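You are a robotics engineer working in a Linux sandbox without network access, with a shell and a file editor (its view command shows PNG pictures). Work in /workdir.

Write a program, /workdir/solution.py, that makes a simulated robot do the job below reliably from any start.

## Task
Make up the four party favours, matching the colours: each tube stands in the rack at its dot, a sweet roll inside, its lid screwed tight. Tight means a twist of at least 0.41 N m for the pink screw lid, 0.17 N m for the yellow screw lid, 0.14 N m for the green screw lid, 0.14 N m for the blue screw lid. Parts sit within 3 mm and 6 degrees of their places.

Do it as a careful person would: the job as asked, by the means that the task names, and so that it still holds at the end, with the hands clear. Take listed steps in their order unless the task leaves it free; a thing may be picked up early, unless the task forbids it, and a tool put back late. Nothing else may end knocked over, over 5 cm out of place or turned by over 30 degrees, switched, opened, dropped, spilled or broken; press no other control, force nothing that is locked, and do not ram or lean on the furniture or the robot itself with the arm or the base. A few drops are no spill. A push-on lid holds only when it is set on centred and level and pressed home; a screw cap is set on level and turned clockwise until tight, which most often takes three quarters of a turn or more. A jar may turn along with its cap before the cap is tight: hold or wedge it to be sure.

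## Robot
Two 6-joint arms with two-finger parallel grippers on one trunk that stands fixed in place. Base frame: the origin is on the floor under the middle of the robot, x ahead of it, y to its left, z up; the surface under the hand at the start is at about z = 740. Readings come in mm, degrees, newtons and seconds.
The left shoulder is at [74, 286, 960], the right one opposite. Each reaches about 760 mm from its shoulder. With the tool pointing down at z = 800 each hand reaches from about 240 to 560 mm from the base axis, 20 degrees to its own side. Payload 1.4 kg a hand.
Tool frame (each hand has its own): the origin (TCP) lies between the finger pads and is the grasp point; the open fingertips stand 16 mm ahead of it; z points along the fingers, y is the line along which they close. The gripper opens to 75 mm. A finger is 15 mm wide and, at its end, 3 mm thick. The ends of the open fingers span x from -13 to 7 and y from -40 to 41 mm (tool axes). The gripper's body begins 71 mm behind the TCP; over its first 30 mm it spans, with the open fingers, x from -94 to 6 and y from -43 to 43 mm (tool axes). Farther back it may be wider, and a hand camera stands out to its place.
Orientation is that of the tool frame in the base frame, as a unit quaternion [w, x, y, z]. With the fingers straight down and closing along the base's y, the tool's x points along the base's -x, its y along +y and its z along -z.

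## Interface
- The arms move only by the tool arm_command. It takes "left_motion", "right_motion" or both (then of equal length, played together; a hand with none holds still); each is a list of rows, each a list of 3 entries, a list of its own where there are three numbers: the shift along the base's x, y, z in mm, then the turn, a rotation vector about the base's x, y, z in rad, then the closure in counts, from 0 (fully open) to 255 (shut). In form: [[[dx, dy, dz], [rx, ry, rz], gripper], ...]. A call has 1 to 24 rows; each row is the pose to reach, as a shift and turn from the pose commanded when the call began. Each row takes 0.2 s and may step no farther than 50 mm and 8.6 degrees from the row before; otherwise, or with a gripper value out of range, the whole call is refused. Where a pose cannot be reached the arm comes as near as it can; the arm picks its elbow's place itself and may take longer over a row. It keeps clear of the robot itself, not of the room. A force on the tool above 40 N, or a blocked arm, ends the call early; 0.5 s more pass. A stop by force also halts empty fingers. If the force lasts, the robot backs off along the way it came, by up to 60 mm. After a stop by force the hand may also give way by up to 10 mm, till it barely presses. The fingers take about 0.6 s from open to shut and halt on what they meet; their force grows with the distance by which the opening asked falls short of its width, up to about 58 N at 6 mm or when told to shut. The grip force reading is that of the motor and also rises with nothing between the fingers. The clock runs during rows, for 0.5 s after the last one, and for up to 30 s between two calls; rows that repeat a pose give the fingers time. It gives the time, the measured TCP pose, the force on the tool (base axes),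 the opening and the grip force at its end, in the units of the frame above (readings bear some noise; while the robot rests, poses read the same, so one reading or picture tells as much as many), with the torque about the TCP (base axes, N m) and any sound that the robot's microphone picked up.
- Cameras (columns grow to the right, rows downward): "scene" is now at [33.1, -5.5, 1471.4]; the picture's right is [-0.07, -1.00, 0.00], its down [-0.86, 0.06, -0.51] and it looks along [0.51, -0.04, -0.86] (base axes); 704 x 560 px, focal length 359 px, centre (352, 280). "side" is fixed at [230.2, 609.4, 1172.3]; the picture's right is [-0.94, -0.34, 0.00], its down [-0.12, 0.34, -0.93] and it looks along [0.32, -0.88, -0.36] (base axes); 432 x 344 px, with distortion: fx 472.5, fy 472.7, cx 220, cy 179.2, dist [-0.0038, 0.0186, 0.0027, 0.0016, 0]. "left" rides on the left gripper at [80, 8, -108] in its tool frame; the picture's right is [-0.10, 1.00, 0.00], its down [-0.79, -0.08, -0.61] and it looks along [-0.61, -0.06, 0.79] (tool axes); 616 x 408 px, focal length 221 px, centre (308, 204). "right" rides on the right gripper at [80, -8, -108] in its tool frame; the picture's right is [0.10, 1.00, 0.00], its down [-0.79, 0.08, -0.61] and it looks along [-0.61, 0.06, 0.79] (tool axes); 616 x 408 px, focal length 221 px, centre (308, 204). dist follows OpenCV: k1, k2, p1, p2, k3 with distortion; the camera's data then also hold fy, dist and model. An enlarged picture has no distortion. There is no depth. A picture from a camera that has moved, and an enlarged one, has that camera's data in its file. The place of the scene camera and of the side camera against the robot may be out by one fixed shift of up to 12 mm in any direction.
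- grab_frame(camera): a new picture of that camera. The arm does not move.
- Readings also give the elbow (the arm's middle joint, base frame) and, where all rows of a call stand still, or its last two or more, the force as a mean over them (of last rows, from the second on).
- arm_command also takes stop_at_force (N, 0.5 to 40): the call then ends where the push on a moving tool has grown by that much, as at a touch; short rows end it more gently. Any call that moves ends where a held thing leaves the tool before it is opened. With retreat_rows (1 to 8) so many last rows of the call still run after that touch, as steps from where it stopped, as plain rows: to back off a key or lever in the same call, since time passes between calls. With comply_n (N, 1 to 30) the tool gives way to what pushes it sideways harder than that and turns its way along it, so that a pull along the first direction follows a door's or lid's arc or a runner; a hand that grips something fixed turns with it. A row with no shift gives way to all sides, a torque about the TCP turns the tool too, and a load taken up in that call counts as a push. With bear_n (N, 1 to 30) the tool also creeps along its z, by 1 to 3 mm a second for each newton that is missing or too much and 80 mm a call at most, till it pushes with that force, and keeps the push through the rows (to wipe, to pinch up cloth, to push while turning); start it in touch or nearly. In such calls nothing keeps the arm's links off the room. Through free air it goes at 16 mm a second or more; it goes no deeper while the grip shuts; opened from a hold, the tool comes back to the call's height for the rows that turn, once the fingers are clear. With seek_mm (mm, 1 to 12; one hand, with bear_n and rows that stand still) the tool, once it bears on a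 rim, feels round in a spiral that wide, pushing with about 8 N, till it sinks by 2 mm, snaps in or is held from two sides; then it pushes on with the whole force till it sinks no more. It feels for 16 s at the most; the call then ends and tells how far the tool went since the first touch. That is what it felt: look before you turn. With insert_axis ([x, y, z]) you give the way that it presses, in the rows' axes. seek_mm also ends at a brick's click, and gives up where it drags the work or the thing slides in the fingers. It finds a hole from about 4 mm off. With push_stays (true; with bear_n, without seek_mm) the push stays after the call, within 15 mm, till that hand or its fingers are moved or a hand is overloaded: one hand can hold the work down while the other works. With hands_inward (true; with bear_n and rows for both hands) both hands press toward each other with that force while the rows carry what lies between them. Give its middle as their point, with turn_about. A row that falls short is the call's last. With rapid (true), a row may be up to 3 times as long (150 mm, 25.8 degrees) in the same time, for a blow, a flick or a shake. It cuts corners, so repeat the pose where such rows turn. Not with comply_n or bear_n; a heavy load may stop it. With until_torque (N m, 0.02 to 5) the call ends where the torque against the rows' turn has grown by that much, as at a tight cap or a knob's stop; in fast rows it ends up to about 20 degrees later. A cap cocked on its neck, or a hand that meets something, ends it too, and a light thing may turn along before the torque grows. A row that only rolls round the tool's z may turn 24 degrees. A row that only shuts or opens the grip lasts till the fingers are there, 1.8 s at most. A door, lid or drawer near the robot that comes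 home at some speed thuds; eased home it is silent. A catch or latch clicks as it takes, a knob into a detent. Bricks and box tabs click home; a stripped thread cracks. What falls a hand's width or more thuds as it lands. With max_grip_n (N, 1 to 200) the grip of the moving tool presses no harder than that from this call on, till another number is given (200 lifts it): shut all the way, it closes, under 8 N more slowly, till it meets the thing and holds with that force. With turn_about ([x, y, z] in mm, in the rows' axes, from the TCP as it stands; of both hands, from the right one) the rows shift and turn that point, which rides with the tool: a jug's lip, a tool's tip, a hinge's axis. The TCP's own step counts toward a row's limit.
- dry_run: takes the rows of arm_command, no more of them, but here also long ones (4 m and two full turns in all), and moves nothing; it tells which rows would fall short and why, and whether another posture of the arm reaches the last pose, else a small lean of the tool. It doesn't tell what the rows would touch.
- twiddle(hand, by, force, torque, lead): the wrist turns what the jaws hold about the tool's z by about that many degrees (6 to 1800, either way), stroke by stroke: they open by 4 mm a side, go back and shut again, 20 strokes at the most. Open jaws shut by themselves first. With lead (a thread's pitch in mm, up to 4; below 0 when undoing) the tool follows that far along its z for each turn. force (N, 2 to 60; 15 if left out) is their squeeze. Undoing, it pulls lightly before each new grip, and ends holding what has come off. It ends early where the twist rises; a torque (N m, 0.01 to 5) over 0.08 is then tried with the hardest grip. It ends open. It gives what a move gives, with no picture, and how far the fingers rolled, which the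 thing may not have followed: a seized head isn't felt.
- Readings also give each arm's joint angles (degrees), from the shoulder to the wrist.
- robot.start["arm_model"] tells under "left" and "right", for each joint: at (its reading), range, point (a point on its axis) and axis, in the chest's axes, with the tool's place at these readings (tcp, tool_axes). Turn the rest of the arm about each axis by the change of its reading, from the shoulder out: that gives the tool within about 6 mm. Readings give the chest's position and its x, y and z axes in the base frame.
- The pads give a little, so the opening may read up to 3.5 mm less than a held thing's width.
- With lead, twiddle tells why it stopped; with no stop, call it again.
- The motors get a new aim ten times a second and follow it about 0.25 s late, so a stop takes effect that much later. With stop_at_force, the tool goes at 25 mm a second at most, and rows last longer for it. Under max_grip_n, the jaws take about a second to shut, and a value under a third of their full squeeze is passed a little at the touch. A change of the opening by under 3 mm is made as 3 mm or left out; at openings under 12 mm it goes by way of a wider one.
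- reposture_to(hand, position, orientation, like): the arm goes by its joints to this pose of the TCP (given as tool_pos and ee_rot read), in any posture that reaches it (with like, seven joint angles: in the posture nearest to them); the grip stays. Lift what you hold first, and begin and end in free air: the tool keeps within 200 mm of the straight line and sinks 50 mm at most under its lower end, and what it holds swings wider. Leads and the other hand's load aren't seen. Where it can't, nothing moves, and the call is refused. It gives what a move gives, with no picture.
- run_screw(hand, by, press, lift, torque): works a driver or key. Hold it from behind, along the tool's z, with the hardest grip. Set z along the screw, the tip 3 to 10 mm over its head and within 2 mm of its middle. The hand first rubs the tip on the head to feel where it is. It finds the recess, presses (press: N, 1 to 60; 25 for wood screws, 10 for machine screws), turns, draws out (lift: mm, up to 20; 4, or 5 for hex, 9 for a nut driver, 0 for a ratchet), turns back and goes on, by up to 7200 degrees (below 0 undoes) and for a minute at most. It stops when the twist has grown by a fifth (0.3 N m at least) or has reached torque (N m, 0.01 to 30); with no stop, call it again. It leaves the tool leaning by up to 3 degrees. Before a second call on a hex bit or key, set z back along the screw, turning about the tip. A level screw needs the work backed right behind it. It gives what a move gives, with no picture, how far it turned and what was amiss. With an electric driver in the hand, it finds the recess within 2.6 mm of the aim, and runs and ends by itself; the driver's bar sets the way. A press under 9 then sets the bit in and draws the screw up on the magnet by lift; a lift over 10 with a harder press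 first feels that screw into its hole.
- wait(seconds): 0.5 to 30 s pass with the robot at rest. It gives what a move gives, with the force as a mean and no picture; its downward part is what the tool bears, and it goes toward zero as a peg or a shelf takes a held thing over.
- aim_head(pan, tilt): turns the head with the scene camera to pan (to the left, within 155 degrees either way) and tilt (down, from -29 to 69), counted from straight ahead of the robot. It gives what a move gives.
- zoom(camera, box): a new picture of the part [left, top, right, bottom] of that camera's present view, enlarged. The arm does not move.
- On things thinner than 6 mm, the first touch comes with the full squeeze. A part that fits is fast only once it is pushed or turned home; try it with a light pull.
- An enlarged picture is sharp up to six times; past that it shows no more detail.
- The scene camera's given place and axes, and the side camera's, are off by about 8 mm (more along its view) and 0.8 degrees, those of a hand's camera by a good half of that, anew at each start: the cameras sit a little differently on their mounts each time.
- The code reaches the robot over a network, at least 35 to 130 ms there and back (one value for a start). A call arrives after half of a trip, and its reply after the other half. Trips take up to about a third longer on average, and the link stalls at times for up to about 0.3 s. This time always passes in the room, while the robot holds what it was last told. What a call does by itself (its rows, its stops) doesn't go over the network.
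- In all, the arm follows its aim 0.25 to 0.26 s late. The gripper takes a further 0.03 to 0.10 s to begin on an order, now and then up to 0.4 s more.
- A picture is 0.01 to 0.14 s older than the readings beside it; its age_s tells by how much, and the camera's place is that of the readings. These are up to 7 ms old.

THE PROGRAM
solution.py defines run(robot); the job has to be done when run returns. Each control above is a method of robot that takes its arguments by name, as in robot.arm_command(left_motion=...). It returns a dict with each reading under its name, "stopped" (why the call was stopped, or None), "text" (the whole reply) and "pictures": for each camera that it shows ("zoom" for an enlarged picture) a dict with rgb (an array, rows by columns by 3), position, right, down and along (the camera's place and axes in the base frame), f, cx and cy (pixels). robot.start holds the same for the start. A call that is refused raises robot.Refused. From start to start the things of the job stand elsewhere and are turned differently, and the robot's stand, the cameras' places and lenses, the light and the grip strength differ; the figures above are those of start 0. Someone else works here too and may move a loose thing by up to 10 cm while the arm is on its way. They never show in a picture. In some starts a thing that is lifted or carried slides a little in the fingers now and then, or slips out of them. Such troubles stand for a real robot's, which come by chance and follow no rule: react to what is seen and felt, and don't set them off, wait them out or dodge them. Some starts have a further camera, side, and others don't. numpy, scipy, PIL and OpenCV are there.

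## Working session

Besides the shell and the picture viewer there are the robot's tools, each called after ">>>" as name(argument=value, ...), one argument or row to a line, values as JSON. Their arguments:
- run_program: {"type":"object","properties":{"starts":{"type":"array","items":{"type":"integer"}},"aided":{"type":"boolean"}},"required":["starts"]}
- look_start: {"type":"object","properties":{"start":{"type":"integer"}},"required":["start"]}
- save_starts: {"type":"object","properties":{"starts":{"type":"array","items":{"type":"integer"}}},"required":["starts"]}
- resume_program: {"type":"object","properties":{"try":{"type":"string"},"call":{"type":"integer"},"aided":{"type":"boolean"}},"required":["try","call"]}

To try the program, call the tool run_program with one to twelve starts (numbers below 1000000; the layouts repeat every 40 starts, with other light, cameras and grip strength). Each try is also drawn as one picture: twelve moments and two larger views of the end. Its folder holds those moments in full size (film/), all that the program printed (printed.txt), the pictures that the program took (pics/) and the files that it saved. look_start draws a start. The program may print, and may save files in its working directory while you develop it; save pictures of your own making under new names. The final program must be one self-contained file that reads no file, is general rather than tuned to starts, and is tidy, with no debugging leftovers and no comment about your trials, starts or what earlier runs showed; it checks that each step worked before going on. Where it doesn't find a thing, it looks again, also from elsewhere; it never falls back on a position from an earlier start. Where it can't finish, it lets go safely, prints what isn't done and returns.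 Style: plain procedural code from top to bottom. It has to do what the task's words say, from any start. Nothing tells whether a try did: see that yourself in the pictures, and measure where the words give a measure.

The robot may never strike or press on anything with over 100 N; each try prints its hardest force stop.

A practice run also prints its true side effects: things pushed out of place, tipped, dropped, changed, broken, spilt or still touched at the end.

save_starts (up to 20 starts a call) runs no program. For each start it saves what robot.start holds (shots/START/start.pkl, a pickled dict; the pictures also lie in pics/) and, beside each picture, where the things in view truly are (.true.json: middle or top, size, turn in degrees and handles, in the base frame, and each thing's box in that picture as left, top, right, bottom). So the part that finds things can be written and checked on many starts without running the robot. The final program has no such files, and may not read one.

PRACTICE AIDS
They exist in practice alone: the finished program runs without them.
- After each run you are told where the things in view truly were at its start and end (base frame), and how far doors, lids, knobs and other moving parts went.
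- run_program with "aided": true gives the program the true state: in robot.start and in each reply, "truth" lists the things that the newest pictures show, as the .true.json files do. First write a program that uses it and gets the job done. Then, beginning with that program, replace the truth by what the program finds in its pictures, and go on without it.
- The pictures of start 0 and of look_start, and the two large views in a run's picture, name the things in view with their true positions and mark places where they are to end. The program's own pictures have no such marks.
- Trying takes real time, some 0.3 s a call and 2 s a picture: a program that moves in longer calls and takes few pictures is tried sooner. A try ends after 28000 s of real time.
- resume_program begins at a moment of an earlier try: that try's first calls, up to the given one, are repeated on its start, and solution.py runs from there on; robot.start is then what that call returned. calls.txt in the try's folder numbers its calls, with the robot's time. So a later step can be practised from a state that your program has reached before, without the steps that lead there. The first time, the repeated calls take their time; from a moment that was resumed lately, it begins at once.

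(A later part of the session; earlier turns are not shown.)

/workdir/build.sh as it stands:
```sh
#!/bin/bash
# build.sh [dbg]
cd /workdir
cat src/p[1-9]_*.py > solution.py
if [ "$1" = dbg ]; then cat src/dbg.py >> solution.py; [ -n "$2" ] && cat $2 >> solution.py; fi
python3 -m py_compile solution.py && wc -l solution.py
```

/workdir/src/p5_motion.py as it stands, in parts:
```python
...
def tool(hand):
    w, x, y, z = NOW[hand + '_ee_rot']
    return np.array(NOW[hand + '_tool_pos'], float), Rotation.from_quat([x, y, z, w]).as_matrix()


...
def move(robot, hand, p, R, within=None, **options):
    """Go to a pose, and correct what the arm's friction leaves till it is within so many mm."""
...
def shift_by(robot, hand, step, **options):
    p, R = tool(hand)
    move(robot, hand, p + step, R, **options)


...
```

```bash
cd /workdir && cat src/p3_map.py src/p4_plan.py
```

```text
# ---------------------------------------------------------------- mapping the table

AREA = np.array([[150.0, -480.0], [790.0, 420.0]])
CELL = 3.0


def blobs(cam, mask, least):
    """Directions of the patches of a mask that lie on the table and cover at least so many square mm."""
    count, _, stats, centres = cv2.connectedComponentsWithStats(cv2.dilate((mask > 0.4).astype(np.uint8), np.ones((5, 5))))
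    found = []
    for k in range(1, count):
        point = on_level(cam, ray(cam, centres[k]), TABLE + 30)
        scale = pixels_per_mm(cam, point)
        if (point[:2] > AREA[0]).all() and (point[:2] < AREA[1]).all() and stats[k, 4] > least * scale ** 2:
            found.append((ray(cam, centres[k]), max(stats[k, 2:4]) / scale / 2))
    return found


def best_match(cam, mask, poses, least):
    """Try a thing in several poses on every patch of its colour; returns the best of them and its match."""
    best, best_score = None, 0.0
    for (direction, size), thing in itertools.product(blobs(cam, mask, least), poses):
        z = middle(thing)[2]
        seen, score = spot(cam, {**thing, 'foot': thing['foot'] + on_level(cam, direction, z) - middle(thing)}, min(size, 70), mask)
        if score > best_score:
            slide = on_level(cam, middle(seen) - cam['position'], z) - middle(seen)
            best, best_score = {**seen, 'foot': seen['foot'] + slide}, score
    return best, best_score


def find_rack(cam, known):
    """The rack, with the colour of the dot at each hole; a rack seen before keeps its way round."""
    poses = [thing_at('rack', 'brown', [0, 0, TABLE], turn(UP, yaw)) for yaw in range(0, 180, 6)]
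    rack, match = best_match(cam, cam['brown'], poses, 6000)
    if match < 0.45:
        return known
    ways = [{**rack, 'frame': rack['frame'] @ turn(UP, yaw)} for yaw in (0, 180)]
    if known:
        rack = max(ways, key=lambda way: way['frame'][:, 0] @ known['frame'][:, 0])
        return {**fit(cam, rack, 0.01, True)[0], 'dots': known['dots']}
    readings = []
    for way in ways:
        rack = fit(cam, way, 0.01, True)[0]
        pixels = project(cam, rack['foot'] + np.array([[x, DOT_OFFSET, RACK_TOP] for x in HOLES]) @ rack['frame'].T)
        shown = np.array([sample(cv2.blur(cam[colour], (3, 3)), [pixels])[0] for colour in COLOURS])
        colours, holes = linear_sum_assignment(-shown)
        readings.append((shown[colours, holes].sum(), {**rack, 'dots': {c: HOLES[k] for c, k in zip(COLOURS, holes)}}))
    dots, rack = max(readings, key=lambda reading: reading[0])
    return rack if dots > 2.3 else None


def find_kinds(cam, colour, kinds):
    """These kinds of thing in one colour, clearest first, and how much of the colour they account for."""
    mask, found, account = cam[colour].copy(), {}, 0.0
    for _ in kinds:
        tries = [best_match(cam, mask, [thing_at(kind, colour, [0, 0, TABLE])], 60) for kind in kinds if kind not in found]
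        thing, match = max(tries, key=lambda t: t[1] - 0.2 * bool(t[0] and t[0]['kind'] == 'tube'))
        if match < 0.5:
            return {}, 0.0
        found[thing['kind']] = fit(cam, thing, 0.01, True)[0]
        covered = paint(mask.shape, silhouette(cam, found[thing['kind']]))
        account += covered.sum() * (match - 0.4)
        mask *= 1 - cv2.dilate(covered, np.ones((5, 5)))
    return found, account


def hole(rack, colour):
    return rack['foot'] + rack['frame'] @ [rack['dots'][colour], 0, HOLE_FLOOR]


def find_parts(cam, colour, rack):
    """The parts of one colour by kind: all loose, the roll in the tube, the lid on too, or that in the rack."""
    racked = thing_at('capped', colour, hole(rack, colour))
    if spot(cam, racked, 4)[1] > 0.5:
        return {'racked': racked}
    return max((find_kinds(cam, colour, kinds) for kinds in (('lid', 'roll', 'tube'), ('lid', 'filled'), ('capped',))),
               key=lambda found: found[1])[0]


def cells(points):
    """Column and row of points on the maps of the table."""
    return (np.asarray(points)[..., :2] - AREA[0]) / CELL


def map_table(cam, things):
    """Two maps in mm: the distance to anything foreign on the table, and to that or the table's edge."""
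    x, y = np.meshgrid(*(np.arange(low, high, CELL) for low, high in AREA.T))
    pixels = project(cam, np.stack([x, y, np.full_like(x, TABLE)], -1))
    known = np.zeros(cam['value'].shape, np.uint8)
    for thing in things:
        outline = np.vstack(silhouette(cam, thing if thing['kind'] in ('rack', 'lid', 'roll') else {**thing, 'kind': 'capped'})
                            + ([] if thing['kind'] == 'rack' else silhouette(cam, {**thing, 'kind': 'lid'})))
        known |= paint(known.shape, [cv2.convexHull(outline.astype(np.float32))[:, 0]])
    margin = 2 * int(7 * pixels_per_mm(cam, np.array([450, 0, TABLE]))) + 1
    bare = np.maximum((cam['saturation'] < 0.18) & (cam['value'] > 0.55), cv2.dilate(known, np.ones((margin, margin))))
    bare = cv2.remap(bare, *pixels.astype(np.float32).transpose(2, 0, 1), cv2.INTER_NEAREST)
    bare = cv2.morphologyEx(cv2.medianBlur(bare, 3), cv2.MORPH_OPEN, np.ones((3, 3)))
    outline = max(cv2.findContours(bare, cv2.RETR_EXTERNAL, cv2.CHAIN_APPROX_SIMPLE)[0], key=cv2.contourArea)
    top = cv2.fillConvexPoly(np.zeros_like(bare), cv2.convexHull(outline), 1)
    foreign = cv2.erode(top, np.ones((5, 5))) & (1 - bare)
    return [CELL * cv2.distanceTransform(free, cv2.DIST_L2, 5) for free in (1 - foreign, top & bare)]


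def map_value(grid, points):
    column, row = np.clip(np.round(cells(points)), 0, np.array(grid.shape[::-1]) - 1).astype(int).T
    return grid[row, column]


# ---------------------------------------------------------------- planning grasps and paths

FOREIGN_HEIGHT = 75.0
ROOMY = 8.0
TILTS = (0, 10, 20, 30, 40, 50, 58, 65)
OTHER = {'left': 'right', 'right': 'left'}


def box_points(low, high):
    return list(itertools.product(*(np.linspace(a, b, int((b - a) / 14) + 2) for a, b in zip(low, high))))


def hand_points(gap):
    """Points on the fingers, body, wrist and camera, in the tool frame."""
    points = []
    for z, side in itertools.product((16, 8, 0, -10, -20, -30, -40, -52, -62), (-1, 1)):
        back = np.interp(z, [-52, -40, -20, 0, 16], [-90, -57, -35, -17, -6])
        thick = np.interp(z, [-57, -40, -20, 0, 16], [29, 20, 12, 6, 3])
        points += [(x, side * (gap / 2 + y), z) for x in np.linspace(back, 8, int((8 - back) / 12) + 2) for y in (0, thick)]
    points += box_points((-94, -43, -71), (8, 43, -71)) + box_points((74, -20, -127), (98, 20, -103))
    points += [(x, 0, -85 - x / 4) for x in range(8, 80, 12)] + box_points((5, -45, -200), (15, 45, -140))
    return np.array(points)


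def body_points(thing):
    """Points on the outside of a thing."""
    radius, height = BULK[thing['kind']]
    ring = [(radius * math.cos(a), radius * math.sin(a)) for a in np.arange(10) * math.pi / 5]
    return thing['foot'] + np.array([(x, y, z) for x, y in ring for z in np.linspace(0, height, 4)]) @ thing['frame'].T


def opening(kind):
    return 2 * BULK[kind][0] + (16 if kind == 'lid' else 18)


def clearance(world, points, *ignored):
    """The least distance from the points to anything that stands on the table."""
    least = np.hypot(map_value(world['foreign'], points), np.maximum(points[:, 2] - TABLE - FOREIGN_HEIGHT, 0)).min()
    for thing in world['things']:
        if not any(thing is other for other in ignored):
            half, (radius, height) = (RACK_HALF, (0, RACK_TOP)) if thing['kind'] == 'rack' else (0, BULK[thing['kind']])
            local = np.abs((points - point_on(thing, height / 2)) @ thing['frame'])
            aside = np.maximum(np.hypot(*np.maximum(local[:, :2] - half, 0).T) - radius, 0)
            least = min(least, np.hypot(aside, np.maximum(local[:, 2] - height / 2, 0)).min())
    return least


def grasp_point(thing, R):
    """Where the tool goes to pinch the thing; at a low thing it stays back so that the fingertips clear its base."""
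    p = point_on(thing, GRIP[thing['kind']][0]) - R @ PINCH
    tips = p + np.array(list(itertools.product((-6, 8), (0,), (16,)))) @ R.T
    return p + UP * max(0.0, body_points(thing)[:, 2].min() + 3.5 - tips[:, 2].min())


def best_grasp(world, hand, thing, tilt, *ignored):
    """The best way round the thing to grip it at this tilt: its worth, its clearance and the tool's axes."""
    points = hand_points(opening(thing['kind']))
    best = (-1e9, -1.0, None)
    for yaw in range(0, 360, 12):
        R = thing['frame'] @ attitude(yaw, tilt)
        p = grasp_point(thing, R)
        if reachable(hand, p, R, 20) and reachable(hand, p + 55 * UP, R, 20):
            placed = p + points @ R.T
            if placed[points[:, 2] < -15, 2].min() > TABLE + 12:
                room = clearance(world, placed, *ignored)
                q = joints(hand, p, R)
                worth = min(room, 18) - 0.03 * abs(q[5]) - 0.04 * abs(q[4] - 90)
                best = max(best, (worth, room, R), key=lambda grasp: grasp[0])
    return best


def plan_transfer(world, thing, foot, target=None):
    """The hand and the tool's axes at both ends for standing the thing at foot, with the least clearance."""
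    there = {**thing, 'foot': foot, 'frame': np.eye(3)}
    best = {'worth': -1e9, 'room': -1.0}
    for hand, tilt in itertools.product(SIDE, TILTS):
        if 18 - 0.1 * abs(tilt) > best['worth']:
            start = best_grasp(world, hand, thing, tilt, thing)
            end = best_grasp(world, hand, there, tilt, thing, target) if start[1] >= 0 else start
            worth = min(start[0], end[0]) - 0.1 * abs(tilt)
            if end[1] >= 0 and worth > best['worth']:
                best = {'worth': worth, 'room': min(start[1], end[1]), 'hand': hand, 'thing': thing, 'foot': foot,
                        'target': target, 'start': start[2], 'end': end[2]}
    return best


def stroke_yaws(hand, foot):
    """The yaws between which a hand above this place screws a lid down."""
    ahead = heading(foot - shoulder(hand))
    return ahead + 88, ahead - 88


def screwing_hand(world, tube):
    """The hand that can best turn a lid on this tube from straight above, if any can."""
    points = hand_points(opening('capped'))
    for hand in sorted(SIDE, key=lambda hand: np.linalg.norm(tube['foot'] - shoulder(hand))):
        p = tube['foot'] + (GRIP['capped'][0] + PINCH[2]) * UP
        axes = [attitude(yaw, 0) for yaw in np.linspace(*stroke_yaws(hand, p), 9)]
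        if (all(reachable(hand, p + 40 * UP, R, 15) for R in axes)
                and clearance(world, np.vstack([p + points @ R.T for R in axes]), tube) > ROOMY):
            return hand
    return None


def free_spots(world, thing, near):
    """Places where the thing could stand, the roomiest and nearest to a point first."""
    spots = []
    for x, y in itertools.product(*(np.arange(low, high, 15.0) for low, high in AREA.T)):
        foot = np.array([x, y, TABLE])
        edge = map_value(world['room'], foot)
        if edge > 36 and x < world['rack']['foot'][0]:
            room = min(clearance(world, foot[None] + 10 * UP, thing), edge + 10)
            if room > 36:
                spots.append((min(room, 70) - 0.06 * np.linalg.norm(foot - near), foot))
    return [foot for _, foot in sorted(spots, key=lambda spot: -spot[0])]


def plan_move_aside(world, thing, near, suits, tries=6):
    """A transfer of the thing to a free spot where it suits."""
    best, tried = {'worth': -1e9, 'room': -1.0}, []
    for foot in free_spots(world, thing, near):
        if all(np.linalg.norm(foot - other) > 40 for other in tried + [thing['foot']]):
            there = {**thing, 'foot': foot, 'frame': np.eye(3)}
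            verdict = suits({**world, 'things': [there if t is thing else t for t in world['things']]}, there)
            if verdict:
                tried.append(foot)
                best = max(best, plan_transfer(world, thing, foot), key=lambda plan: plan['worth'])
                if best['room'] >= ROOMY or len(tried) == tries:
                    break
    return best


def plan_meeting(world, hand, favour):
    """Where the other hand can hold the lifted favour from the side, and the yaws left to this hand there."""
    other, points = OTHER[hand], hand_points(60)
    best = None
    for dx, dy, z in itertools.product(range(-120, 121, 30), range(-180, 181, 30), range(855, 950, 15)):
        foot = np.array([favour['foot'][0] + dx, favour['foot'][1] + dy, z])
        cost = z + 0.15 * math.hypot(dx, dy) - 1.5 * min(map_value(world['room'], foot), 80)
        if best and cost >= best['cost']:
            continue
        ahead = heading(foot - shoulder(other))
        R = attitude(ahead, 86)
        path = [foot + HOLD_HEIGHT * UP - back * R[:, 2] for back in (0, 35, 70)]
        if not all(reachable(other, p, R, 25) for p in path):
            continue
        p = foot + (GRIP['capped'][0] + PINCH[2]) * UP
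        yaws = [yaw for yaw in ahead + np.arange(60, -61, -10) if reachable(hand, p + 10 * UP, attitude(yaw, 0), 20)]
        if len(yaws) > 7 and clearance(world, np.vstack([p + points @ R.T for p in path]), favour) > 25:
            best = {'cost': cost, 'foot': foot, 'side': R, 'yaws': (yaws[0], yaws[-1])}
    return best


def sweep(hand, start, end, shares):
    """Poses between two poses, going round the shoulder; the tool's lean is kept apart from its yaw."""
    ends = []
    for p, R in (start, end):
        d = p - shoulder(hand)
        quaternion = Rotation.from_matrix(R @ DOWN).as_quat()
        yaw = math.degrees(2 * math.atan2(quaternion[2], quaternion[3]))
        lean = Rotation.from_matrix(turn(UP, -yaw) @ R @ DOWN).as_rotvec()
        ends.append(np.array([math.hypot(d[0], d[1]), heading(d), d[2], (yaw - heading(d) + 180) % 360 - 180, *lean]))
    poses = []
    for share in shares:
        radius, azimuth, z, twist, *lean = ends[0] + share * (ends[1] - ends[0])
        poses.append((shoulder(hand) + turn(UP, azimuth) @ [radius, 0, z],
                      turn(UP, azimuth + twist) @ Rotation.from_rotvec(lean).as_matrix() @ DOWN))
    return poses


def raised(hand, pose, z):
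    """The pose at a greater height, drawn in as far as the arm needs there."""
    p, R = pose
    inward = unit((shoulder(hand) - p) * [1, 1, 0])
    for back in range(0, 200, 10):
        higher = np.array([p[0], p[1], max(z, p[2])]) + back * inward
        if reachable(hand, higher, R, 6):
            break
    return higher, R


def plan_path(world, hand, start, end, points, shift, *ignored):
    """Waypoints up, across and down, as low as leaves good clearance for the points that ride with the tool."""
    def room(pose):
        return clearance(world, pose[0] - shift + points @ pose[1].T, *ignored)

    ends = [(pose[0], room(pose)) for pose in (start, end)]
    best = (-1e9, [end])
    for z in np.arange(max(start[0][2], end[0][2]), 1041, 20):
        way = [start, raised(hand, start, z), raised(hand, end, z), end]
        margin = 0.0
        for a, b in zip(way, way[1:]):
            steps = int(np.linalg.norm(b[0] - a[0]) / 20 + Rotation.from_matrix(b[1] @ a[1].T).magnitude() * 6) + 2
            for p, R in sweep(hand, a, b, np.linspace(0, 1, steps)[1:]):
                needed = min([25] + [gap - 3 + 0.4 * np.linalg.norm((p - at)[:2]) for at, gap in ends])
                margin = min(margin, room((p, R)) - needed - 5 * (not reachable(hand, p, R)))
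        if margin > best[0]:
            best = (margin, way[1:])
        if margin >= 0:
            break
    return best[1]
```

```bash
cd /workdir && cat src/p5_motion.py src/dbg.py
```

```text
# ---------------------------------------------------------------- moving and looking

NOW = {}
HANDS = {}
SIGHTINGS = []


def tool(hand):
    w, x, y, z = NOW[hand + '_ee_rot']
    return np.array(NOW[hand + '_tool_pos'], float), Rotation.from_quat([x, y, z, w]).as_matrix()


def gap(hand):
    return NOW[hand + '_finger_gap']


def require(condition, trouble):
    """Break off the present step unless the condition holds."""
    if not condition:
        raise RuntimeError(trouble)


def play(robot, hand, poses, **options):
    """Send poses as rows. They count from the pose read, which takes out the sag of the arm."""
    p0, R0 = tool(hand)
    rows = [[(p - p0).tolist(), Rotation.from_matrix(R @ R0.T).as_rotvec().tolist(), HANDS[hand]['closure']] for p, R in poses]
    NOW.update(robot.arm_command(**{hand + '_motion': rows}, **options))
    if HANDS[hand]['load']:
        if gap(hand) < BULK[HANDS[hand]['load']['kind']][0]:
            HANDS[hand]['load'] = None
            require(False, 'it slipped out of the fingers')
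    return NOW['stopped']


def try_move(robot, hand, p, R, step=45, **options):
    """Go to a pose, easing in and out; returns why the arm stopped short, if it did."""
    for _ in range(6):
        start = tool(hand)
        poses = sweep(hand, start, (p, R), np.linspace(0, 1, 9))
        length = sum(max(np.linalg.norm(b[0] - a[0]) / step, np.degrees(Rotation.from_matrix(b[1] @ a[1].T).magnitude()) / 7.5)
                     for a, b in zip(poses, poses[1:]))
        count = int(length * math.pi / 2) + 1
        shares = 0.5 - 0.5 * np.cos(np.linspace(0, math.pi, min(count, 22) + 1)[1:])
        poses = sweep(hand, start, (p, R), shares * min(1.0, 22 / count))
        stopped = play(robot, hand, poses + poses[-1:], **options)
        if stopped or count <= 22:
            return stopped
    return None


def move(robot, hand, p, R, within=None, **options):
    """Go to a pose, and correct what the arm's friction leaves till it is within so many mm."""
    for _ in range(4 if within else 1):
        stopped = try_move(robot, hand, p, R, **options)
        require(not stopped, f'the {hand} hand was stopped: {stopped}')
        error = np.linalg.norm(tool(hand)[0] - p)
        if within and error < within:
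            break
    require(error < 20, f'the {hand} hand fell short')


def shift_by(robot, hand, step, **options):
    p, R = tool(hand)
    move(robot, hand, p + step, R, **options)


def set_gap(robot, hand, width):
    HANDS[hand].update(closure=int(round(255 * (1 - min(width, 75) / 75))), load=None)
    play(robot, hand, [tool(hand)] * 2)


def squeeze(robot, hand, thing, force):
    """Shut the fingers on a thing, check its width and note how it lies in the hand."""
    HANDS[hand]['closure'] = 255
    play(robot, hand, [tool(hand)] * 3, max_grip_n=force)
    require(gap(hand) > 8, 'the fingers shut on nothing')
    take(hand, thing)


def take(hand, thing):
    p, R = tool(hand)
    HANDS[hand]['load'] = {**thing, 'foot': R.T @ (thing['foot'] - p), 'frame': R.T @ thing['frame']}


def held(hand):
    """The hand's load where it is now."""
    p, R = tool(hand)
    load = HANDS[hand]['load']
    return {**load, 'foot': p + R @ load['foot'], 'frame': R @ load['frame']}


def pose_to_stand(hand, foot, axis, R):
    """The tool pose, with axes near R, at which the hand's load stands at foot along axis."""
    load = HANDS[hand]['load']
    R = onto(R @ load['frame'][:, 2], axis) @ R
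    return foot - R @ load['foot'], R


def travel(robot, world, hand, p, R, *ignored):
    """Go to a pose over whatever stands in the way."""
    load = HANDS[hand]['load']
    points = np.vstack([hand_points(gap(hand))] + ([body_points(load)] if load else []))
    for waypoint in plan_path(world, hand, tool(hand), (p, R), points, HANDS[hand]['shift'], *ignored):
        if np.linalg.norm(waypoint[0] - tool(hand)[0]) > 4 or not np.allclose(waypoint[1], tool(hand)[1], atol=0.03):
            move(robot, hand, *waypoint, step=28 if load else 45)


def park(robot, world, hand):
    """Take a hand out of the scene camera's view."""
    p, R = np.array([250.0, 430.0 * SIDE[hand], 1020.0]), attitude(0, 0)
    if np.linalg.norm(tool(hand)[0] - p) > 30:
        if world:
            travel(robot, world, hand, p, R)
        else:
            move(robot, hand, p, R)


def zoom(robot, camera, box):
    picture = robot.zoom(camera=camera, box=[float(side) for side in box])['pictures']['zoom']
    return {key: picture[key] if key == 'rgb' else np.array(picture[key], float)
            for key in ('rgb', 'position', 'right', 'down', 'along', 'f', 'cx', 'cy')}


def look(robot, hand, points, margin):
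    """A picture from a hand's camera, enlarged to show the points with a margin in mm."""
    lens = robot.start['pictures'][hand]
    place = mounted(hand, *tool(hand), HANDS[hand]['mount'])
    view = {**lens, **place}
    size = np.array(lens['rgb'].shape[1::-1], float)
    pixels = np.clip(project(view, points), 0, size)
    extent = np.ptp(pixels, axis=0) + 2 * margin * pixels_per_mm(view, np.mean(points, 0))
    half = size / 2 * np.clip((extent / size).max(), 1 / 6, 1)
    centre = np.clip((pixels.min(0) + pixels.max(0)) / 2, half, size - half)
    return develop({**zoom(robot, hand, [*(centre - half), *(centre + half)]), **place})


def outline_points(thing):
    """Points round the parts of a thing by which it is recognised."""
    return thing_edges(thing['foot'] + [-300, 0, 300], thing, False)[0]


def locate(cam, thing, within):
    """The thing as a hand's camera shows it, near where it is expected."""
    seen, match = spot(cam, thing, within)
    seen, quality = fit(cam, seen)
    if quality < 0.6 or np.linalg.norm(middle(seen) - middle(thing)) > 6:
        again, match = spot(cam, seen, 8)
        seen, quality = max((seen, quality), fit(cam, again, 8.0), key=lambda result: result[1])
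    require(match > 0.3 and quality > 0.33, f"the {thing['colour']} {thing['kind']} isn't where it was")
    return seen


def see(robot, hand, thing, within):
    return locate(look(robot, hand, outline_points(thing), within + 6), thing, within)


def calibrate(robot, hand):
    """Measure how the hand's camera sits, against its own fingers over the pale table."""
    side, results = SIDE[hand], []
    set_gap(robot, hand, 75)
    for y, yaw, tilt in ((230, -50, 0), (200, -20, 0), (230, -30, 45)):
        move(robot, hand, np.array([270.0, y * side, 980.0]), attitude(yaw * side, tilt))
        results.append(fit_mount(hand, develop(zoom(robot, hand, [178, 110, 438, 282])), gap(hand)))
        if results[-1][1] > 0.65:
            break
    HANDS[hand]['mount'] = max(results, key=lambda result: result[1])[0]


def scene_picture(robot, columns):
    """The table as one large picture, joined from enlarged parts of the scene camera's view."""
    lens = NOW['scene']
    corners = [[x, y, z] for x, z in ((AREA[0, 0] + 20, TABLE), (AREA[1, 0] - 20, TABLE + 90)) for y in AREA[:, 1] * 0.92]
    size = np.array(lens['rgb'].shape[1::-1], float)
    pixels = np.clip(project(lens, corners), 0, size)
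    low, extent = pixels.min(0), np.ptp(pixels, axis=0)
    rows = columns - 1
    tile = size * max(extent[0] / columns / size[0], extent[1] / rows / size[1]) * (1.02 if rows > 1 else 1)
    cam = None
    for y, x in itertools.product(np.linspace(0, extent[1] - tile[1], rows), np.linspace(0, extent[0] - tile[0], columns)):
        corner = np.clip(low + [x, y], 0, size - tile)
        part = zoom(robot, 'scene', [*corner, *(corner + tile)])
        cam = cam or {**part, 'rgb': np.zeros((*(extent * size / tile)[::-1].astype(int), 3), np.uint8)}
        warp = np.array([[1, 0, cam['cx'] - part['cx']], [0, 1, cam['cy'] - part['cy']]])
        cv2.warpAffine(part['rgb'], warp, cam['rgb'].shape[1::-1], cam['rgb'], borderMode=cv2.BORDER_TRANSPARENT)
    return develop({**cam, 'position': cam['position'] + NOW['drift']})


def view_from_hand(robot, world, hand, y):
    """A picture of the table from a raised hand, in the scene camera's reckoning."""
    p = np.array([260.0, y, 1000.0])
    move(robot, hand, p, attitude(0, 0))
    cam = look(robot, hand, [p + [200, 0, -250]], 1000)
    park(robot, world, hand)
    return {**cam, 'position': cam['position'] - HANDS[hand]['shift']}


def survey(robot, old):
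    """Map the table with the hands out of the way; what isn't found is sought closer up, then from the hands."""
    for hand in SIDE:
        park(robot, old, hand)
    NOW['drift'] = np.median([offset for _, offset in SIGHTINGS] or [np.zeros(3)], 0) * [1, 1, 0]
    for hand in SIDE:
        HANDS[hand]['shift'] = np.median([offset for by, offset in SIGHTINGS if by == hand] or [NOW['drift']], 0) - NOW['drift']
    rack, parts, scene = old and old['rack'], {}, None
    for columns, hand in ((2, None), (3, None), (0, 'right'), (0, 'left')):
        cam = view_from_hand(robot, old, hand, 150.0 * SIDE[hand]) if hand else scene_picture(robot, columns)
        scene = scene or cam
        if not (rack and hand):
            rack = find_rack(cam, rack)
        for colour in COLOURS:
            if rack and not parts.get(colour):
                parts[colour] = find_parts(cam, colour, rack)
        if rack and all(parts.values()):
            break
    require(rack, "the rack isn't to be seen")
    things = [rack] + [thing for found in parts.values() for thing in found.values()]
    foreign, room = map_table(scene, things)
    return {'rack': rack, 'parts': parts, 'things': things, 'foreign': foreign, 'room': room}


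# ================= development logging (not part of the final program)
import pickle as _pickle, time as _time, traceback as _tb
np.set_printoptions(precision=1, suppress=True, linewidth=250)
_D = {'n': 0, 'truth': {}, 'calls': 0, 'log': []}
_G = globals()
_NAMES = {'lid': 'screw lid', 'roll': 'sweet roll', 'tube': 'banded tube'}
def _wrap(name):
    def deco(f):
        orig = _G[name]
        _G[name] = lambda *a, **k: f(orig, *a, **k)
    return deco
class _Robot:
    def __init__(self, r): self._r = r; self.start = r.start; self.Refused = r.Refused
    def __getattr__(self, name):
        f = getattr(self._r, name)
        def g(**k):
            _D['calls'] += 1
            r = f(**k)
            for t in r.get('truth', []): _D['truth'][t['name']] = {**t, 'call': _D['calls']}
            return r
        return g
def _tell(colour):
    T = _D['truth']
    if T and colour in COLOURS:
        return ' | '.join('%s %s y%s t%s' % (k, [int(v) for v in T[colour + ' ' + n]['centre']], int(T[colour + ' ' + n]['yaw']), T[colour + ' ' + n]['tilt']) for k, n in _NAMES.items() if colour + ' ' + n in T and T[colour + ' ' + n]['call'] == _D['calls'])
    return ''
@_wrap('play')
def _(orig, robot, hand, poses, **o):
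    try:
        return orig(robot, hand, poses, **o)
    finally:
        p, R = tool(hand)
        print('  #%d %.1f %s n%d' % (_D['calls'], NOW['clock'], hand[0], len(poses)), p, 'err', p - poses[-1][0], '%.1f' % np.degrees(Rotation.from_matrix(R @ poses[-1][1].T).magnitude()), 'j6 %d' % NOW[hand + '_joint angles'][6], 'F', np.array(NOW[hand + '_wrist_force']), 'Tz', NOW[hand + '_wrist_torque'][2], NOW[OTHER[hand] + '_wrist_torque'][2], 'gap', gap(hand), NOW[hand + '_grasp_force'], o or '', NOW['stopped'] or '', *[l for l in NOW['text'].split('\n') if 'reach' in l or 'sound' in l or 'heard' in l or 'itself' in l])
@_wrap('spot')
def _(orig, *a, **k):
    r = orig(*a, **k); _D['match'] = r[1]; return r
@_wrap('fit')
def _(orig, cam, thing, lean=4.0, level=False):
    r = orig(cam, thing, lean, level)
    if not level:
        s = r[0]
        print('    fit #%d %s %s m%.2f q%.2f' % (_D['calls'], s['colour'], s['kind'], _D.get('match', 0), r[1]), s['foot'], 'moved', middle(s) - middle(thing), 'lean', np.degrees(s['frame'][:2, 2]), 'lid %.1f' % s['lid'] if s['kind'] == 'capped' else '', _tell(s['colour']))
        _D['log'].append((_D['calls'], {k: cam[k] for k in ('position', 'right', 'down', 'along', 'f', 'cx', 'cy')}, thing, s, r[1], dict(_D['truth'])))
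    return r
@_wrap('sight_both')
def _(orig, *a):
    r = orig(*a); print('    both: high %.1f aside %.1f' % r[1:]); return r
@_wrap('survey')
def _(orig, *a):
    w = orig(*a)
    print('SURVEY #%d' % _D['calls'], 'drift', NOW['drift'], [HANDS[h]['shift'] for h in SIDE], 'rack', w['rack']['foot'][:2], *['%s:%s' % (c[0], ','.join('%s%s' % (k, t['foot'][:2].astype(int)) for k, t in w['parts'][c].items())) for c in COLOURS])
    for c in COLOURS:
        if _D['truth'] and len(w['parts'][c]) < 3: print('   true', c, ' | '.join('%s %s y%s t%s' % (k, [int(v) for v in t['centre']], int(t['yaw']), t['tilt']) for k, n in _NAMES.items() for t in [_D['truth'].get(c + ' ' + n)] if t))
    return w
@_wrap('choose_step')
def _(orig, *a):
    p = orig(*a)
    if p: print('STEP', p['colour'], p['hand'], 'room %.0f' % p['room'], *(['screw'] if 'screw' in p else [p['thing']['kind'], '->', p['target'] and p['target']['kind'], p['foot'], 'tilt %.0f' % angle_between(p['end'][:, 2], -UP)]))
    return p
for _name in ('approach', 'close_in', 'lift', 'let_go', 'lower_till_touch', 'bring_over', 'line_up', 'screw_down', 'hold_from_side', 'tighten', 'release_side', 'recover', 'stand_on_table'):
    def _say(orig, *a, _name=_name, **k):
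        print(' >', _name); return orig(*a, **k)
    _wrap(_name)(_say)
@_wrap('require')
def _(orig, c, t):
    if not c: print('TROUBLE #%d' % _D['calls'], t); _D.setdefault('troubles', []).append('#%d %s' % (_D['calls'], t))
    return orig(c, t)
_run = run
def run(robot):
    import sys, io, contextlib
    out = io.StringIO(); t0 = _time.time()
    try:
        with contextlib.redirect_stdout(out):
            try: _run(_Robot(robot))
            except Exception: print(_tb.format_exc())
    finally:
        open('log.txt', 'w').write(out.getvalue())
        _pickle.dump((_D['log'], HANDS), open('fits.pkl', 'wb'))
        print('troubles:', _D.get('troubles'), 'real %.0f s' % (_time.time() - t0)); print(*out.getvalue().strip().split('\n')[-1:])
```

```bash
cd /workdir && cat src/p6_job.py
```

```text
# ---------------------------------------------------------------- the steps of the job

def as_read(hand, thing):
    """A mapped thing where this hand should find it; its readings and the map differ by some mm."""
    return {**thing, 'foot': thing['foot'] + HANDS[hand]['shift']}


def first_sight(hand, thing, seen):
    """Learn the difference between this hand and the map; if it has jumped, the thing has been moved."""
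    shift = middle(seen) - middle(thing)
    jump = np.linalg.norm(shift - HANDS[hand]['shift'])
    SIGHTINGS.append((hand, shift + NOW['drift']))
    require(jump < 26, f"the {thing['colour']} {thing['kind']} isn't where the map has it")
    HANDS[hand]['shift'] = shift


def over(thing, R, clear):
    """The grasp pose, raised till the fingertips are so far above the thing."""
    p = grasp_point(thing, R)
    tips = p[2] + min((R @ [x, 0, 16])[2] for x in (-6, 8))
    return p + UP * (body_points(thing)[:, 2].max() + clear - tips), R


def approach(robot, world, hand, thing, R):
    """Bring the open hand just above a mapped thing; returns it as seen, and the tool's axes set true to it."""
    set_gap(robot, hand, opening(thing['kind']))
    travel(robot, world, hand, *over(as_read(hand, thing), R, 35))
    seen = see(robot, hand, as_read(hand, thing), 45)
    first_sight(hand, thing, seen)
    R = onto(thing['frame'][:, 2], seen['frame'][:, 2]) @ R
    move(robot, hand, *over(seen, R, 8))
    return seen, R


def close_in(robot, hand, thing, R, force):
    """From just above a thing that must be lying still, come down round it and grip it."""
    seen = see(robot, hand, thing, 12)
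    require(np.linalg.norm(middle(seen) - middle(thing)) < 9, f"the {thing['colour']} {thing['kind']} is moving")
    R = onto(thing['frame'][:, 2], seen['frame'][:, 2]) @ R
    if np.linalg.norm(over(seen, R, 8)[0] - tool(hand)[0]) > 4:
        move(robot, hand, *over(seen, R, 8))
    move(robot, hand, grasp_point(seen, R), R, 1.2, stop_at_force=18)
    squeeze(robot, hand, seen, force)
    require(abs(gap(hand) + 1 - 2 * BULK[seen['kind']][0]) < 4, 'the grip has the wrong width')
    return seen


def lift(robot, hand, height):
    """Raise the load and see how it hangs."""
    shift_by(robot, hand, height * UP, step=15)
    take(hand, see(robot, hand, held(hand), 10))


def let_go(robot, hand):
    """Open the fingers and draw them up off the load."""
    thing = held(hand)
    set_gap(robot, hand, opening(thing['kind']) - 4)
    R = tool(hand)[1]
    shift_by(robot, hand, UP * (over(thing, R, 25)[0] - grasp_point(thing, R))[2], step=20)
    return thing


def lower_till_touch(robot, hand, depth):
    """Go down till the load bears on something, at most so far."""
    p, R = tool(hand)
    for _ in range(4):
        if not try_move(robot, hand, p - depth * UP, R, 5, stop_at_force=6):
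            return
        before = tool(hand)[0][2]
        try_move(robot, hand, tool(hand)[0] - 4 * UP, R, 2)
        if before - tool(hand)[0][2] < 2:
            try_move(robot, hand, tool(hand)[0] + 3 * UP, R, 2)
            return


def stand_on_table(robot, world, hand, foot, R, *ignored):
    """Carry the load to a free spot and leave it there."""
    travel(robot, world, hand, *pose_to_stand(hand, foot + HANDS[hand]['shift'] + 30 * UP, UP, R), *ignored)
    take(hand, see(robot, hand, held(hand), 10))
    move(robot, hand, *pose_to_stand(hand, foot + HANDS[hand]['shift'] + 18 * UP, UP, R))
    lower_till_touch(robot, hand, 40)
    let_go(robot, hand)


def socket(target, colour):
    """The middle of the opening that takes the load, and its axis."""
    if target['kind'] == 'rack':
        return hole(target, colour) + (RACK_TOP - HOLE_FLOOR) * target['frame'][:, 2], target['frame'][:, 2]
    return point_on(target, BULK['tube'][1]), target['frame'][:, 2]


def sight_both(robot, hand, target, within):
    """Measure the load and its target in one picture; returns the target and the load's foot from its opening."""
    load = held(hand)
    mouth = socket(target, load['colour'])[0]
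    around = mouth + np.array([[-40, -60, 0], [40, 60, 0]]) if target['kind'] == 'rack' else outline_points(target)
    cam = look(robot, hand, np.vstack([outline_points(load), around]), 200 if target['kind'] == 'rack' and within > 20 else within)
    load = locate(cam, load, 8)
    take(hand, load)
    if target['kind'] != 'rack':
        cam = {**cam, load['colour']: cam[load['colour']] * (1 - paint(cam['value'].shape, silhouette(cam, load)))}
    target = locate(cam, target, within) if within > 20 else fit(cam, target)[0]
    mouth, axis = socket(target, load['colour'])
    offset = load['foot'] - mouth
    return target, offset @ axis, np.linalg.norm(np.cross(offset, axis))


def line_up(robot, hand, target, R, height, tolerance):
    """Bring the load's foot to a height over the target's opening till the camera shows it centred."""
    for _ in range(5):
        mouth, axis = socket(target, HANDS[hand]['load']['colour'])
        move(robot, hand, *pose_to_stand(hand, mouth + height * axis, axis, R), 0.8, step=10)
        before = target
        target, high, aside = sight_both(robot, hand, target, 10)
        require(np.linalg.norm(middle(target) - middle(before)) < 9, f"the {target['kind']} is moving")
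        if aside < tolerance and abs(high - height) < 2.5:
            return target
    require(aside < 2 * tolerance, f"the load won't line up with the {target['kind']}")
    return target


def bring_over(robot, world, plan):
    """Carry the load over its target and sight that."""
    hand, target = plan['hand'], plan['target']
    mouth = socket(as_read(hand, target), plan['thing']['colour'])[0]
    travel(robot, world, hand, *pose_to_stand(hand, mouth + 28 * UP, UP, plan['end']), plan['thing'])
    seen = sight_both(robot, hand, as_read(hand, target), 40)[0]
    first_sight(hand, target, seen)
    return seen


def put_roll_in(robot, world, plan):
    hand, R = plan['hand'], plan['end']
    tube = line_up(robot, hand, bring_over(robot, world, plan), R, 6, 2.0)
    load = HANDS[hand]['load']
    tips = min((np.array([x, 0, 16]) - load['foot']) @ load['frame'][:, 2] for x in (-6, 8))
    tube = line_up(robot, hand, tube, R, 3.5 - tips, 1.0)
    let_go(robot, hand)


def put_lid_on(robot, world, plan):
    hand, R = plan['hand'], plan['end']
    tube = line_up(robot, hand, bring_over(robot, world, plan), R, 4, 0.9)
    tube = line_up(robot, hand, tube, R, -4, 1.5)
    mouth, axis = socket(tube, tube['colour'])
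    move(robot, hand, *pose_to_stand(hand, point_on(tube, LID_REST - 1), axis, R), step=3)
    let_go(robot, hand)


def put_in_rack(robot, world, plan):
    hand, R = plan['hand'], plan['end']
    rack = line_up(robot, hand, bring_over(robot, world, plan), R, 12, 2.0)
    for _ in range(4):
        rack = line_up(robot, hand, rack, R, 3, 0.8)
        mouth, axis = socket(rack, plan['thing']['colour'])
        try_move(robot, hand, *pose_to_stand(hand, mouth - 7 * axis, axis, R), 3)
        rack, high, _ = sight_both(robot, hand, rack, 10)
        if high < -3.5:
            break
    require(high < -3.5, "the tube won't go into its hole")
    mouth, axis = socket(rack, plan['thing']['colour'])
    try_move(robot, hand, *pose_to_stand(hand, mouth - (RACK_TOP - HOLE_FLOOR) * axis, axis, R), 4)
    let_go(robot, hand)


def transfer(robot, world, plan):
    """Pick a thing up and put it where the plan says."""
    hand, thing = plan['hand'], plan['thing']
    close_in(robot, hand, *approach(robot, world, hand, thing, plan['start']), GRIP[thing['kind']][1])
    lift(robot, hand, 22)
    if plan['target'] is None:
        stand_on_table(robot, world, hand, plan['foot'], plan['end'], thing)
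    else:
        {'roll': put_roll_in, 'lid': put_lid_on, 'capped': put_in_rack}[thing['kind']](robot, world, plan)


def screw_down(robot, world, hand, favour):
    """Run the lid down its thread while pressing the tube on the table; ends gripping the lid."""
    first, last = stroke_yaws(hand, favour['foot'])
    seen, R = approach(robot, world, hand, favour, attitude(first, 0))
    for stroke in range(5):
        seen = close_in(robot, hand, seen, R, GRIP['capped'][1])
        p, R = tool(hand)
        stopped = play(robot, hand, [(p, turn(R[:, 2], angle) @ R) for angle in np.linspace(0, first - last, 23)[1:]], bear_n=15)
        require(not stopped, f'the lid would not turn: {stopped}')
        if stroke >= 2:
            seen = see(robot, hand, {**seen, 'lid': LID_SEAT}, 10)
            if seen['lid'] < LID_SEAT + 1.5 or stroke == 4:
                break
        set_gap(robot, hand, opening('capped'))
        move(robot, hand, over(seen, R, 14)[0], tool(hand)[1])
        move(robot, hand, *over(seen, R, 8))
    take(hand, seen)


def twist_on(hand):
    """The twist between the two hands."""
    return (NOW[hand + '_wrist_torque'][2] - NOW[OTHER[hand] + '_wrist_torque'][2]) / 2


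def hold_from_side(robot, world, hand, favour, R):
    """Grip the foot of a favour that hangs in the other hand."""
    set_gap(robot, hand, 62)
    p = point_on(favour, HOLD_HEIGHT)
    ahead = heading(R[:, 2])
    inner = p - 230 * unit(R[:, 2] * [1, 1, 0])
    move(robot, hand, np.array([inner[0], inner[1], 1000.0]), attitude(ahead, 35))
    move(robot, hand, p - 70 * R[:, 2], R)
    for back, within in ((32, 45), (2, 12)):
        favour = see(robot, hand, favour, within)
        true = onto(UP, favour['frame'][:, 2]) @ R
        move(robot, hand, point_on(favour, HOLD_HEIGHT) - back * true[:, 2], true, 1.0, step=15)
    squeeze(robot, hand, favour, 200)
    require(abs(gap(hand) + 1 - 2 * BULK['tube'][0]) < 4, 'the grip has the wrong width')


def tighten(robot, hand, colour, span):
    """Turn the lid against the other hand, stroke by stroke, till the twist shows that it is tight."""
    R_first, straining = tool(hand)[1], 0
    for _ in range(7):
        squeeze(robot, hand, held(hand), 200)
        p, R = tool(hand)
        turned = 0.0
        while turned < span - 6:
            play(robot, hand, [(p, turn(R[:, 2], turned + angle) @ R) for angle in (3, 6, 6)])
            turned = np.degrees(Rotation.from_matrix(tool(hand)[1] @ R.T).as_rotvec() @ R[:, 2])
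            straining += twist_on(hand) > TIGHT[colour] + 0.04
            if twist_on(hand) > TIGHT[colour] + 0.2 or straining > 8:
                return
        favour = held(hand)
        set_gap(robot, hand, opening('capped') - 4)
        move(robot, hand, p, R_first)
        favour = see(robot, hand, favour, 10)
        R = onto(-R_first[:, 2], favour['frame'][:, 2]) @ R_first
        move(robot, hand, grasp_point(favour, R), R, 1.0)
        take(hand, favour)
    require(False, "the lid won't get tight")


def release_side(robot, hand):
    """Open the hand that holds from the side and draw it back."""
    set_gap(robot, hand, 62)
    p, R = tool(hand)
    move(robot, hand, p - 70 * R[:, 2], R)
    inner = p - 230 * unit(R[:, 2] * [1, 1, 0])
    move(robot, hand, np.array([inner[0], inner[1], 1000.0]), attitude(heading(R[:, 2]), 35))
    park(robot, None, hand)


def close_favour(robot, world, hand, favour, tight):
    """Screw a resting lid down, tighten it in the air and stand the favour back."""
    meeting = plan_meeting(world, hand, favour)
    require(meeting, 'there is no room for both hands')
    screw_down(robot, world, hand, favour)
    lift(robot, hand, 32)
    first, last = meeting['yaws']
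    travel(robot, world, hand, *pose_to_stand(hand, meeting['foot'] + HANDS[hand]['shift'], held(hand)['frame'][:, 2], attitude(first, 0)), favour)
    other = OTHER[hand]
    hold_from_side(robot, world, other, held(hand), meeting['side'])
    tighten(robot, hand, favour['colour'], first - last)
    tight.add(favour['colour'])
    release_side(robot, other)
    stand_on_table(robot, world, hand, favour['foot'], tool(hand)[1], favour)


def recover(robot, world):
    """After a step has been broken off: put down what the hands hold and raise them."""
    for hand in sorted(SIDE, key=lambda hand: -tool(hand)[1][2, 2]):
        if HANDS[hand]['load'] and HANDS[OTHER[hand]]['load']:
            release_side(robot, hand)
        elif HANDS[hand]['load']:
            load = held(hand)
            mapped = world['parts'][load['colour']].get(load['kind'])
            shift_by(robot, hand, 20 * UP)
            stand_on_table(robot, world, hand, mapped['foot'], tool(hand)[1], mapped)
        elif tool(hand)[0][2] < 900:
            set_gap(robot, hand, max(gap(hand), 40))
            move(robot, hand, *raised(hand, tool(hand), tool(hand)[0][2] + 40))


# ---------------------------------------------------------------- choosing what to do

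def next_step(world, colour, tight):
    """The next step for one colour, as a plan with its clearance."""
    parts, rack = world['parts'][colour], world['rack']
    if 'capped' in parts and colour not in tight:
        hand = screwing_hand(world, parts['capped'])
        return {'room': ROOMY if hand else -1.0, 'hand': hand, 'screw': parts['capped']}
    if 'capped' in parts:
        thing, foot, target = parts['capped'], hole(rack, colour), rack
    else:
        target = parts.get('tube') or parts['filled']
        if not screwing_hand(world, target):
            return plan_move_aside(world, target, np.array([380.0, 0, TABLE]), screwing_hand)
        thing = parts.get('roll') or parts['lid']
        foot = point_on(target, 30 if 'roll' in parts else LID_REST)
    plan = plan_transfer(world, thing, foot, target)
    return plan


def choose_step(world, tight, setbacks):
    """The step that has room, for the favour that is furthest on and has given the least trouble."""
    open_colours = [colour for colour in COLOURS if world['parts'][colour] and 'racked' not in world['parts'][colour]]
    plans = []
    for colour in sorted(open_colours, key=lambda colour: (setbacks[colour] // 3, len(world['parts'][colour]))):
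        if setbacks[colour] < 9:
            plans.append({**next_step(world, colour, tight), 'colour': colour})
            if plans[-1]['room'] >= ROOMY:
                return plans[-1]
    return max((plan for plan in plans if plan['room'] > 1), key=lambda plan: plan['room'], default=None)


def run(robot):
    NOW.update(robot.start)
    SIGHTINGS.clear()
    for hand in SIDE:
        HANDS[hand] = {'closure': 0, 'load': None, 'mount': np.zeros(6), 'shift': np.zeros(3)}
    for hand in sorted(SIDE, key=lambda hand: abs(tool(hand)[0][1])):
        calibrate(robot, hand)
        park(robot, None, hand)
    NOW.update(robot.aim_head(pan=0, tilt=60))
    NOW['scene'] = robot.grab_frame(camera='scene')['pictures']['scene']

    world, tight, setbacks = None, set(), dict.fromkeys(COLOURS, 0)
    for _ in range(60):
        world = survey(robot, world)
        tight -= {colour for colour in COLOURS if len(world['parts'][colour]) > 1}
        plan = choose_step(world, tight, setbacks)
        if not plan:
            break
        try:
            if 'screw' in plan:
                close_favour(robot, world, plan['hand'], plan['screw'], tight)
            else:
                transfer(robot, world, plan)
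        except (RuntimeError, robot.Refused) as trouble:
            print(f"{plan['colour']}: {trouble}; looking again")
            setbacks[plan['colour']] += 1
            recover(robot, world)

    undone = [colour for colour in COLOURS if colour not in tight or 'racked' not in world['parts'][colour]]
    print('Not finished: ' + ', '.join(undone) if undone else 'All four favours are tight and stand in the rack.')
```

```bash
cd /workdir && python3 - <<'E'
import re
p='src/p5_motion.py'
s=open(p).read()
s=s.replace("""def shift_by(robot, hand, step, **options):
    p, R = tool(hand)
    move(robot, hand, p + step, R, **options)""","""def shift_by(robot, hand, offset, **options):
    p, R = tool(hand)
    move(robot, hand, p + offset, R, **options)""")
open(p,'w').write(s)
E
git init -q 2>/dev/null; printf 'runs\nshots\npics\n__pycache__\nstart0\n*.png\n*.pkl\n' > .gitignore; git add -A >/dev/null; git commit -qm "first full version" ; ./build.sh dbg; cat runs/013_start0/log.txt | cut -c1-220
```

```text
1297 solution.py
  #1 1.0 l n2 [267.9  52.4 968.5] err [0. 0. 0.] 0.0 j6 44 F [-0.2  0.3  0.8] Tz 0.03 0.0 gap 75.1 0.1  
  #2 3.9 l n12 [270.8 229.1 980. ] err [ 0.8 -0.9  0. ] 0.2 j6 -26 F [ 1.6 -0.2  0.4] Tz 0.03 -0.01 gap 75.1 0.1  
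  #4 7.0 l n12 [ 249.6  431.  1019.2] err [-0.4  1.  -0.8] 0.5 j6 -29 F [-0.9 -0.9 -1.5] Tz 0.04 0.0 gap 75.1 0.0  
  #5 7.9 r n2 [ 230.7 -492.2 1029.8] err [0. 0. 0.] 0.0 j6 -41 F [ 0.1 -0.1  0. ] Tz 0.01 0.02 gap 75.1 0.1  
  #6 10.9 r n12 [ 269.1 -230.2  980. ] err [-0.9 -0.2  0. ] 0.1 j6 -26 F [1.8 0.4 1. ] Tz 0.03 -0.01 gap 75.1 0.1  
  #8 13.9 r n12 [ 250.6 -430.3 1019.8] err [ 0.6 -0.3 -0.2] 0.4 j6 -29 F [-1.   0.4 -1.3] Tz -0.02 0.02 gap 75.1 0.1  
SURVEY #12 drift [0. 0. 0.] [array([0., 0., 0.]), array([0., 0., 0.])] rack [ 589.3 -100.7] p:lid[ 471 -170],roll[ 600 -273],tube[320 104] y:lid[ 396 -170],roll[ 302 -236],tube[471 140] g:roll[ 508 -248],lid[ 393 -233],t
STEP pink right room 29 roll -> tube [320.6 104.7 770. ] tilt 30
 > approach
  #13 18.0 r n2 [ 250.9 -430.4 1019.8] err [ 0.2 -0.1  0. ] 0.4 j6 -28 F [ 0.7 -0.1  0.5] Tz 0.02 0.0 gap 38.9 0.1  
  #14 21.6 r n15 [ 575.8 -273.7 1019.3] err [-0.4  0.9 -0.5] 0.2 j6 2 F [ 4.  -0.1  0.8] Tz 0.06 0.04 gap 38.9 0.0  
  #15 23.6 r n7 [ 596.3 -273.5  872.3] err [0.1 0.1 3.4] 0.3 j6 2 F [0.2 0.  1. ] Tz 0.0 -0.03 gap 38.9 0.1  
    fit #16 pink roll m0.87 q0.97 [ 603.7 -268.8  740.9] moved [ 1.8 -0.  -2.6] lean [-1.   0.7]  lid [478, -166, 749] y-42 t0 | roll [605, -267, 778] y60 t0 | tube [327, 106, 785] y101 t0
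    fit #16 pink roll m0.92 q0.96 [ 603.7 -268.8  740.9] moved [-0. -0.  0.] lean [-1.1  0.7]  lid [478, -166, 749] y-42 t0 | roll [605, -267, 778] y60 t0 | tube [327, 106, 785] y101 t0
  #17 24.8 r n3 [ 598.  -268.5  840.2] err [-0.4 -0.6 -2.7] 0.3 j6 2 F [ 1.2 -0.1  0.9] Tz 0.02 0.02 gap 38.9 0.1  
 > close_in
    fit #18 pink roll m0.87 q0.88 [ 604.6 -267.8  740.6] moved [ 1.  -0.1 -0.2] lean [-0.9  0.6]  lid [478, -166, 749] y-42 t0 | roll [605, -267, 778] y60 t0 | tube [327, 106, 785] y101 t0
  #19 26.7 r n2 [ 599.9 -266.6  817.7] err [0.5 0.4 1.2] 0.3 j6 3 F [-0.4 -0.4  0. ] Tz 0.02 0.03 gap 38.9 0.0 {'stop_at_force': 18} 
  #20 27.6 r n2 [ 599.7 -266.8  815.1] err [ 0.3  0.2 -1.4] 0.2 j6 3 F [-2.9 -0.1  0.2] Tz 0.01 -0.01 gap 38.9 0.1 {'stop_at_force': 18} 
  #21 28.8 r n2 [ 599.7 -267.6  816.3] err [ 0.3 -0.6 -0.2] 0.4 j6 3 F [ 6.8  0.2 -1.6] Tz -0.04 0.0 gap 38.9 0.0 {'stop_at_force': 18} 
  #22 31.3 r n3 [ 600.7 -267.6  817.5] err [1.  0.  1.2] 0.2 j6 3 F [2.  0.5 1.4] Tz -0.01 -0.03 gap 20.3 13.2 {'max_grip_n': 15} 
 > lift
Traceback (most recent call last):
  File "solution.py", line 1292, in run
    try: _run(_Robot(robot))
         ~~~~^^^^^^^^^^^^^^^
  File "solution.py", line 1209, in run
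    transfer(robot, world, plan)
    ~~~~~~~~^^^^^^^^^^^^^^^^^^^^
  File "solution.py", line 1044, in transfer
    lift(robot, hand, 22)
    ~~~~^^^^^^^^^^^^^^^^^
  File "solution.py", line 1228, in <lambda>
    _G[name] = lambda *a, **k: f(orig, *a, **k)
                               ~^^^^^^^^^^^^^^^
  File "solution.py", line 1280, in _say
    print(' >', _name); return orig(*a, **k)
                               ~~~~^^^^^^^^^
  File "solution.py", line 924, in lift
    shift_by(robot, hand, height * UP, step=15)
    ~~~~~~~~^^^^^^^^^^^^^^^^^^^^^^^^^^^^^^^^^^^
TypeError: shift_by() got multiple values for argument 'step'
bash: git: command not found
bash: git: command not found
```

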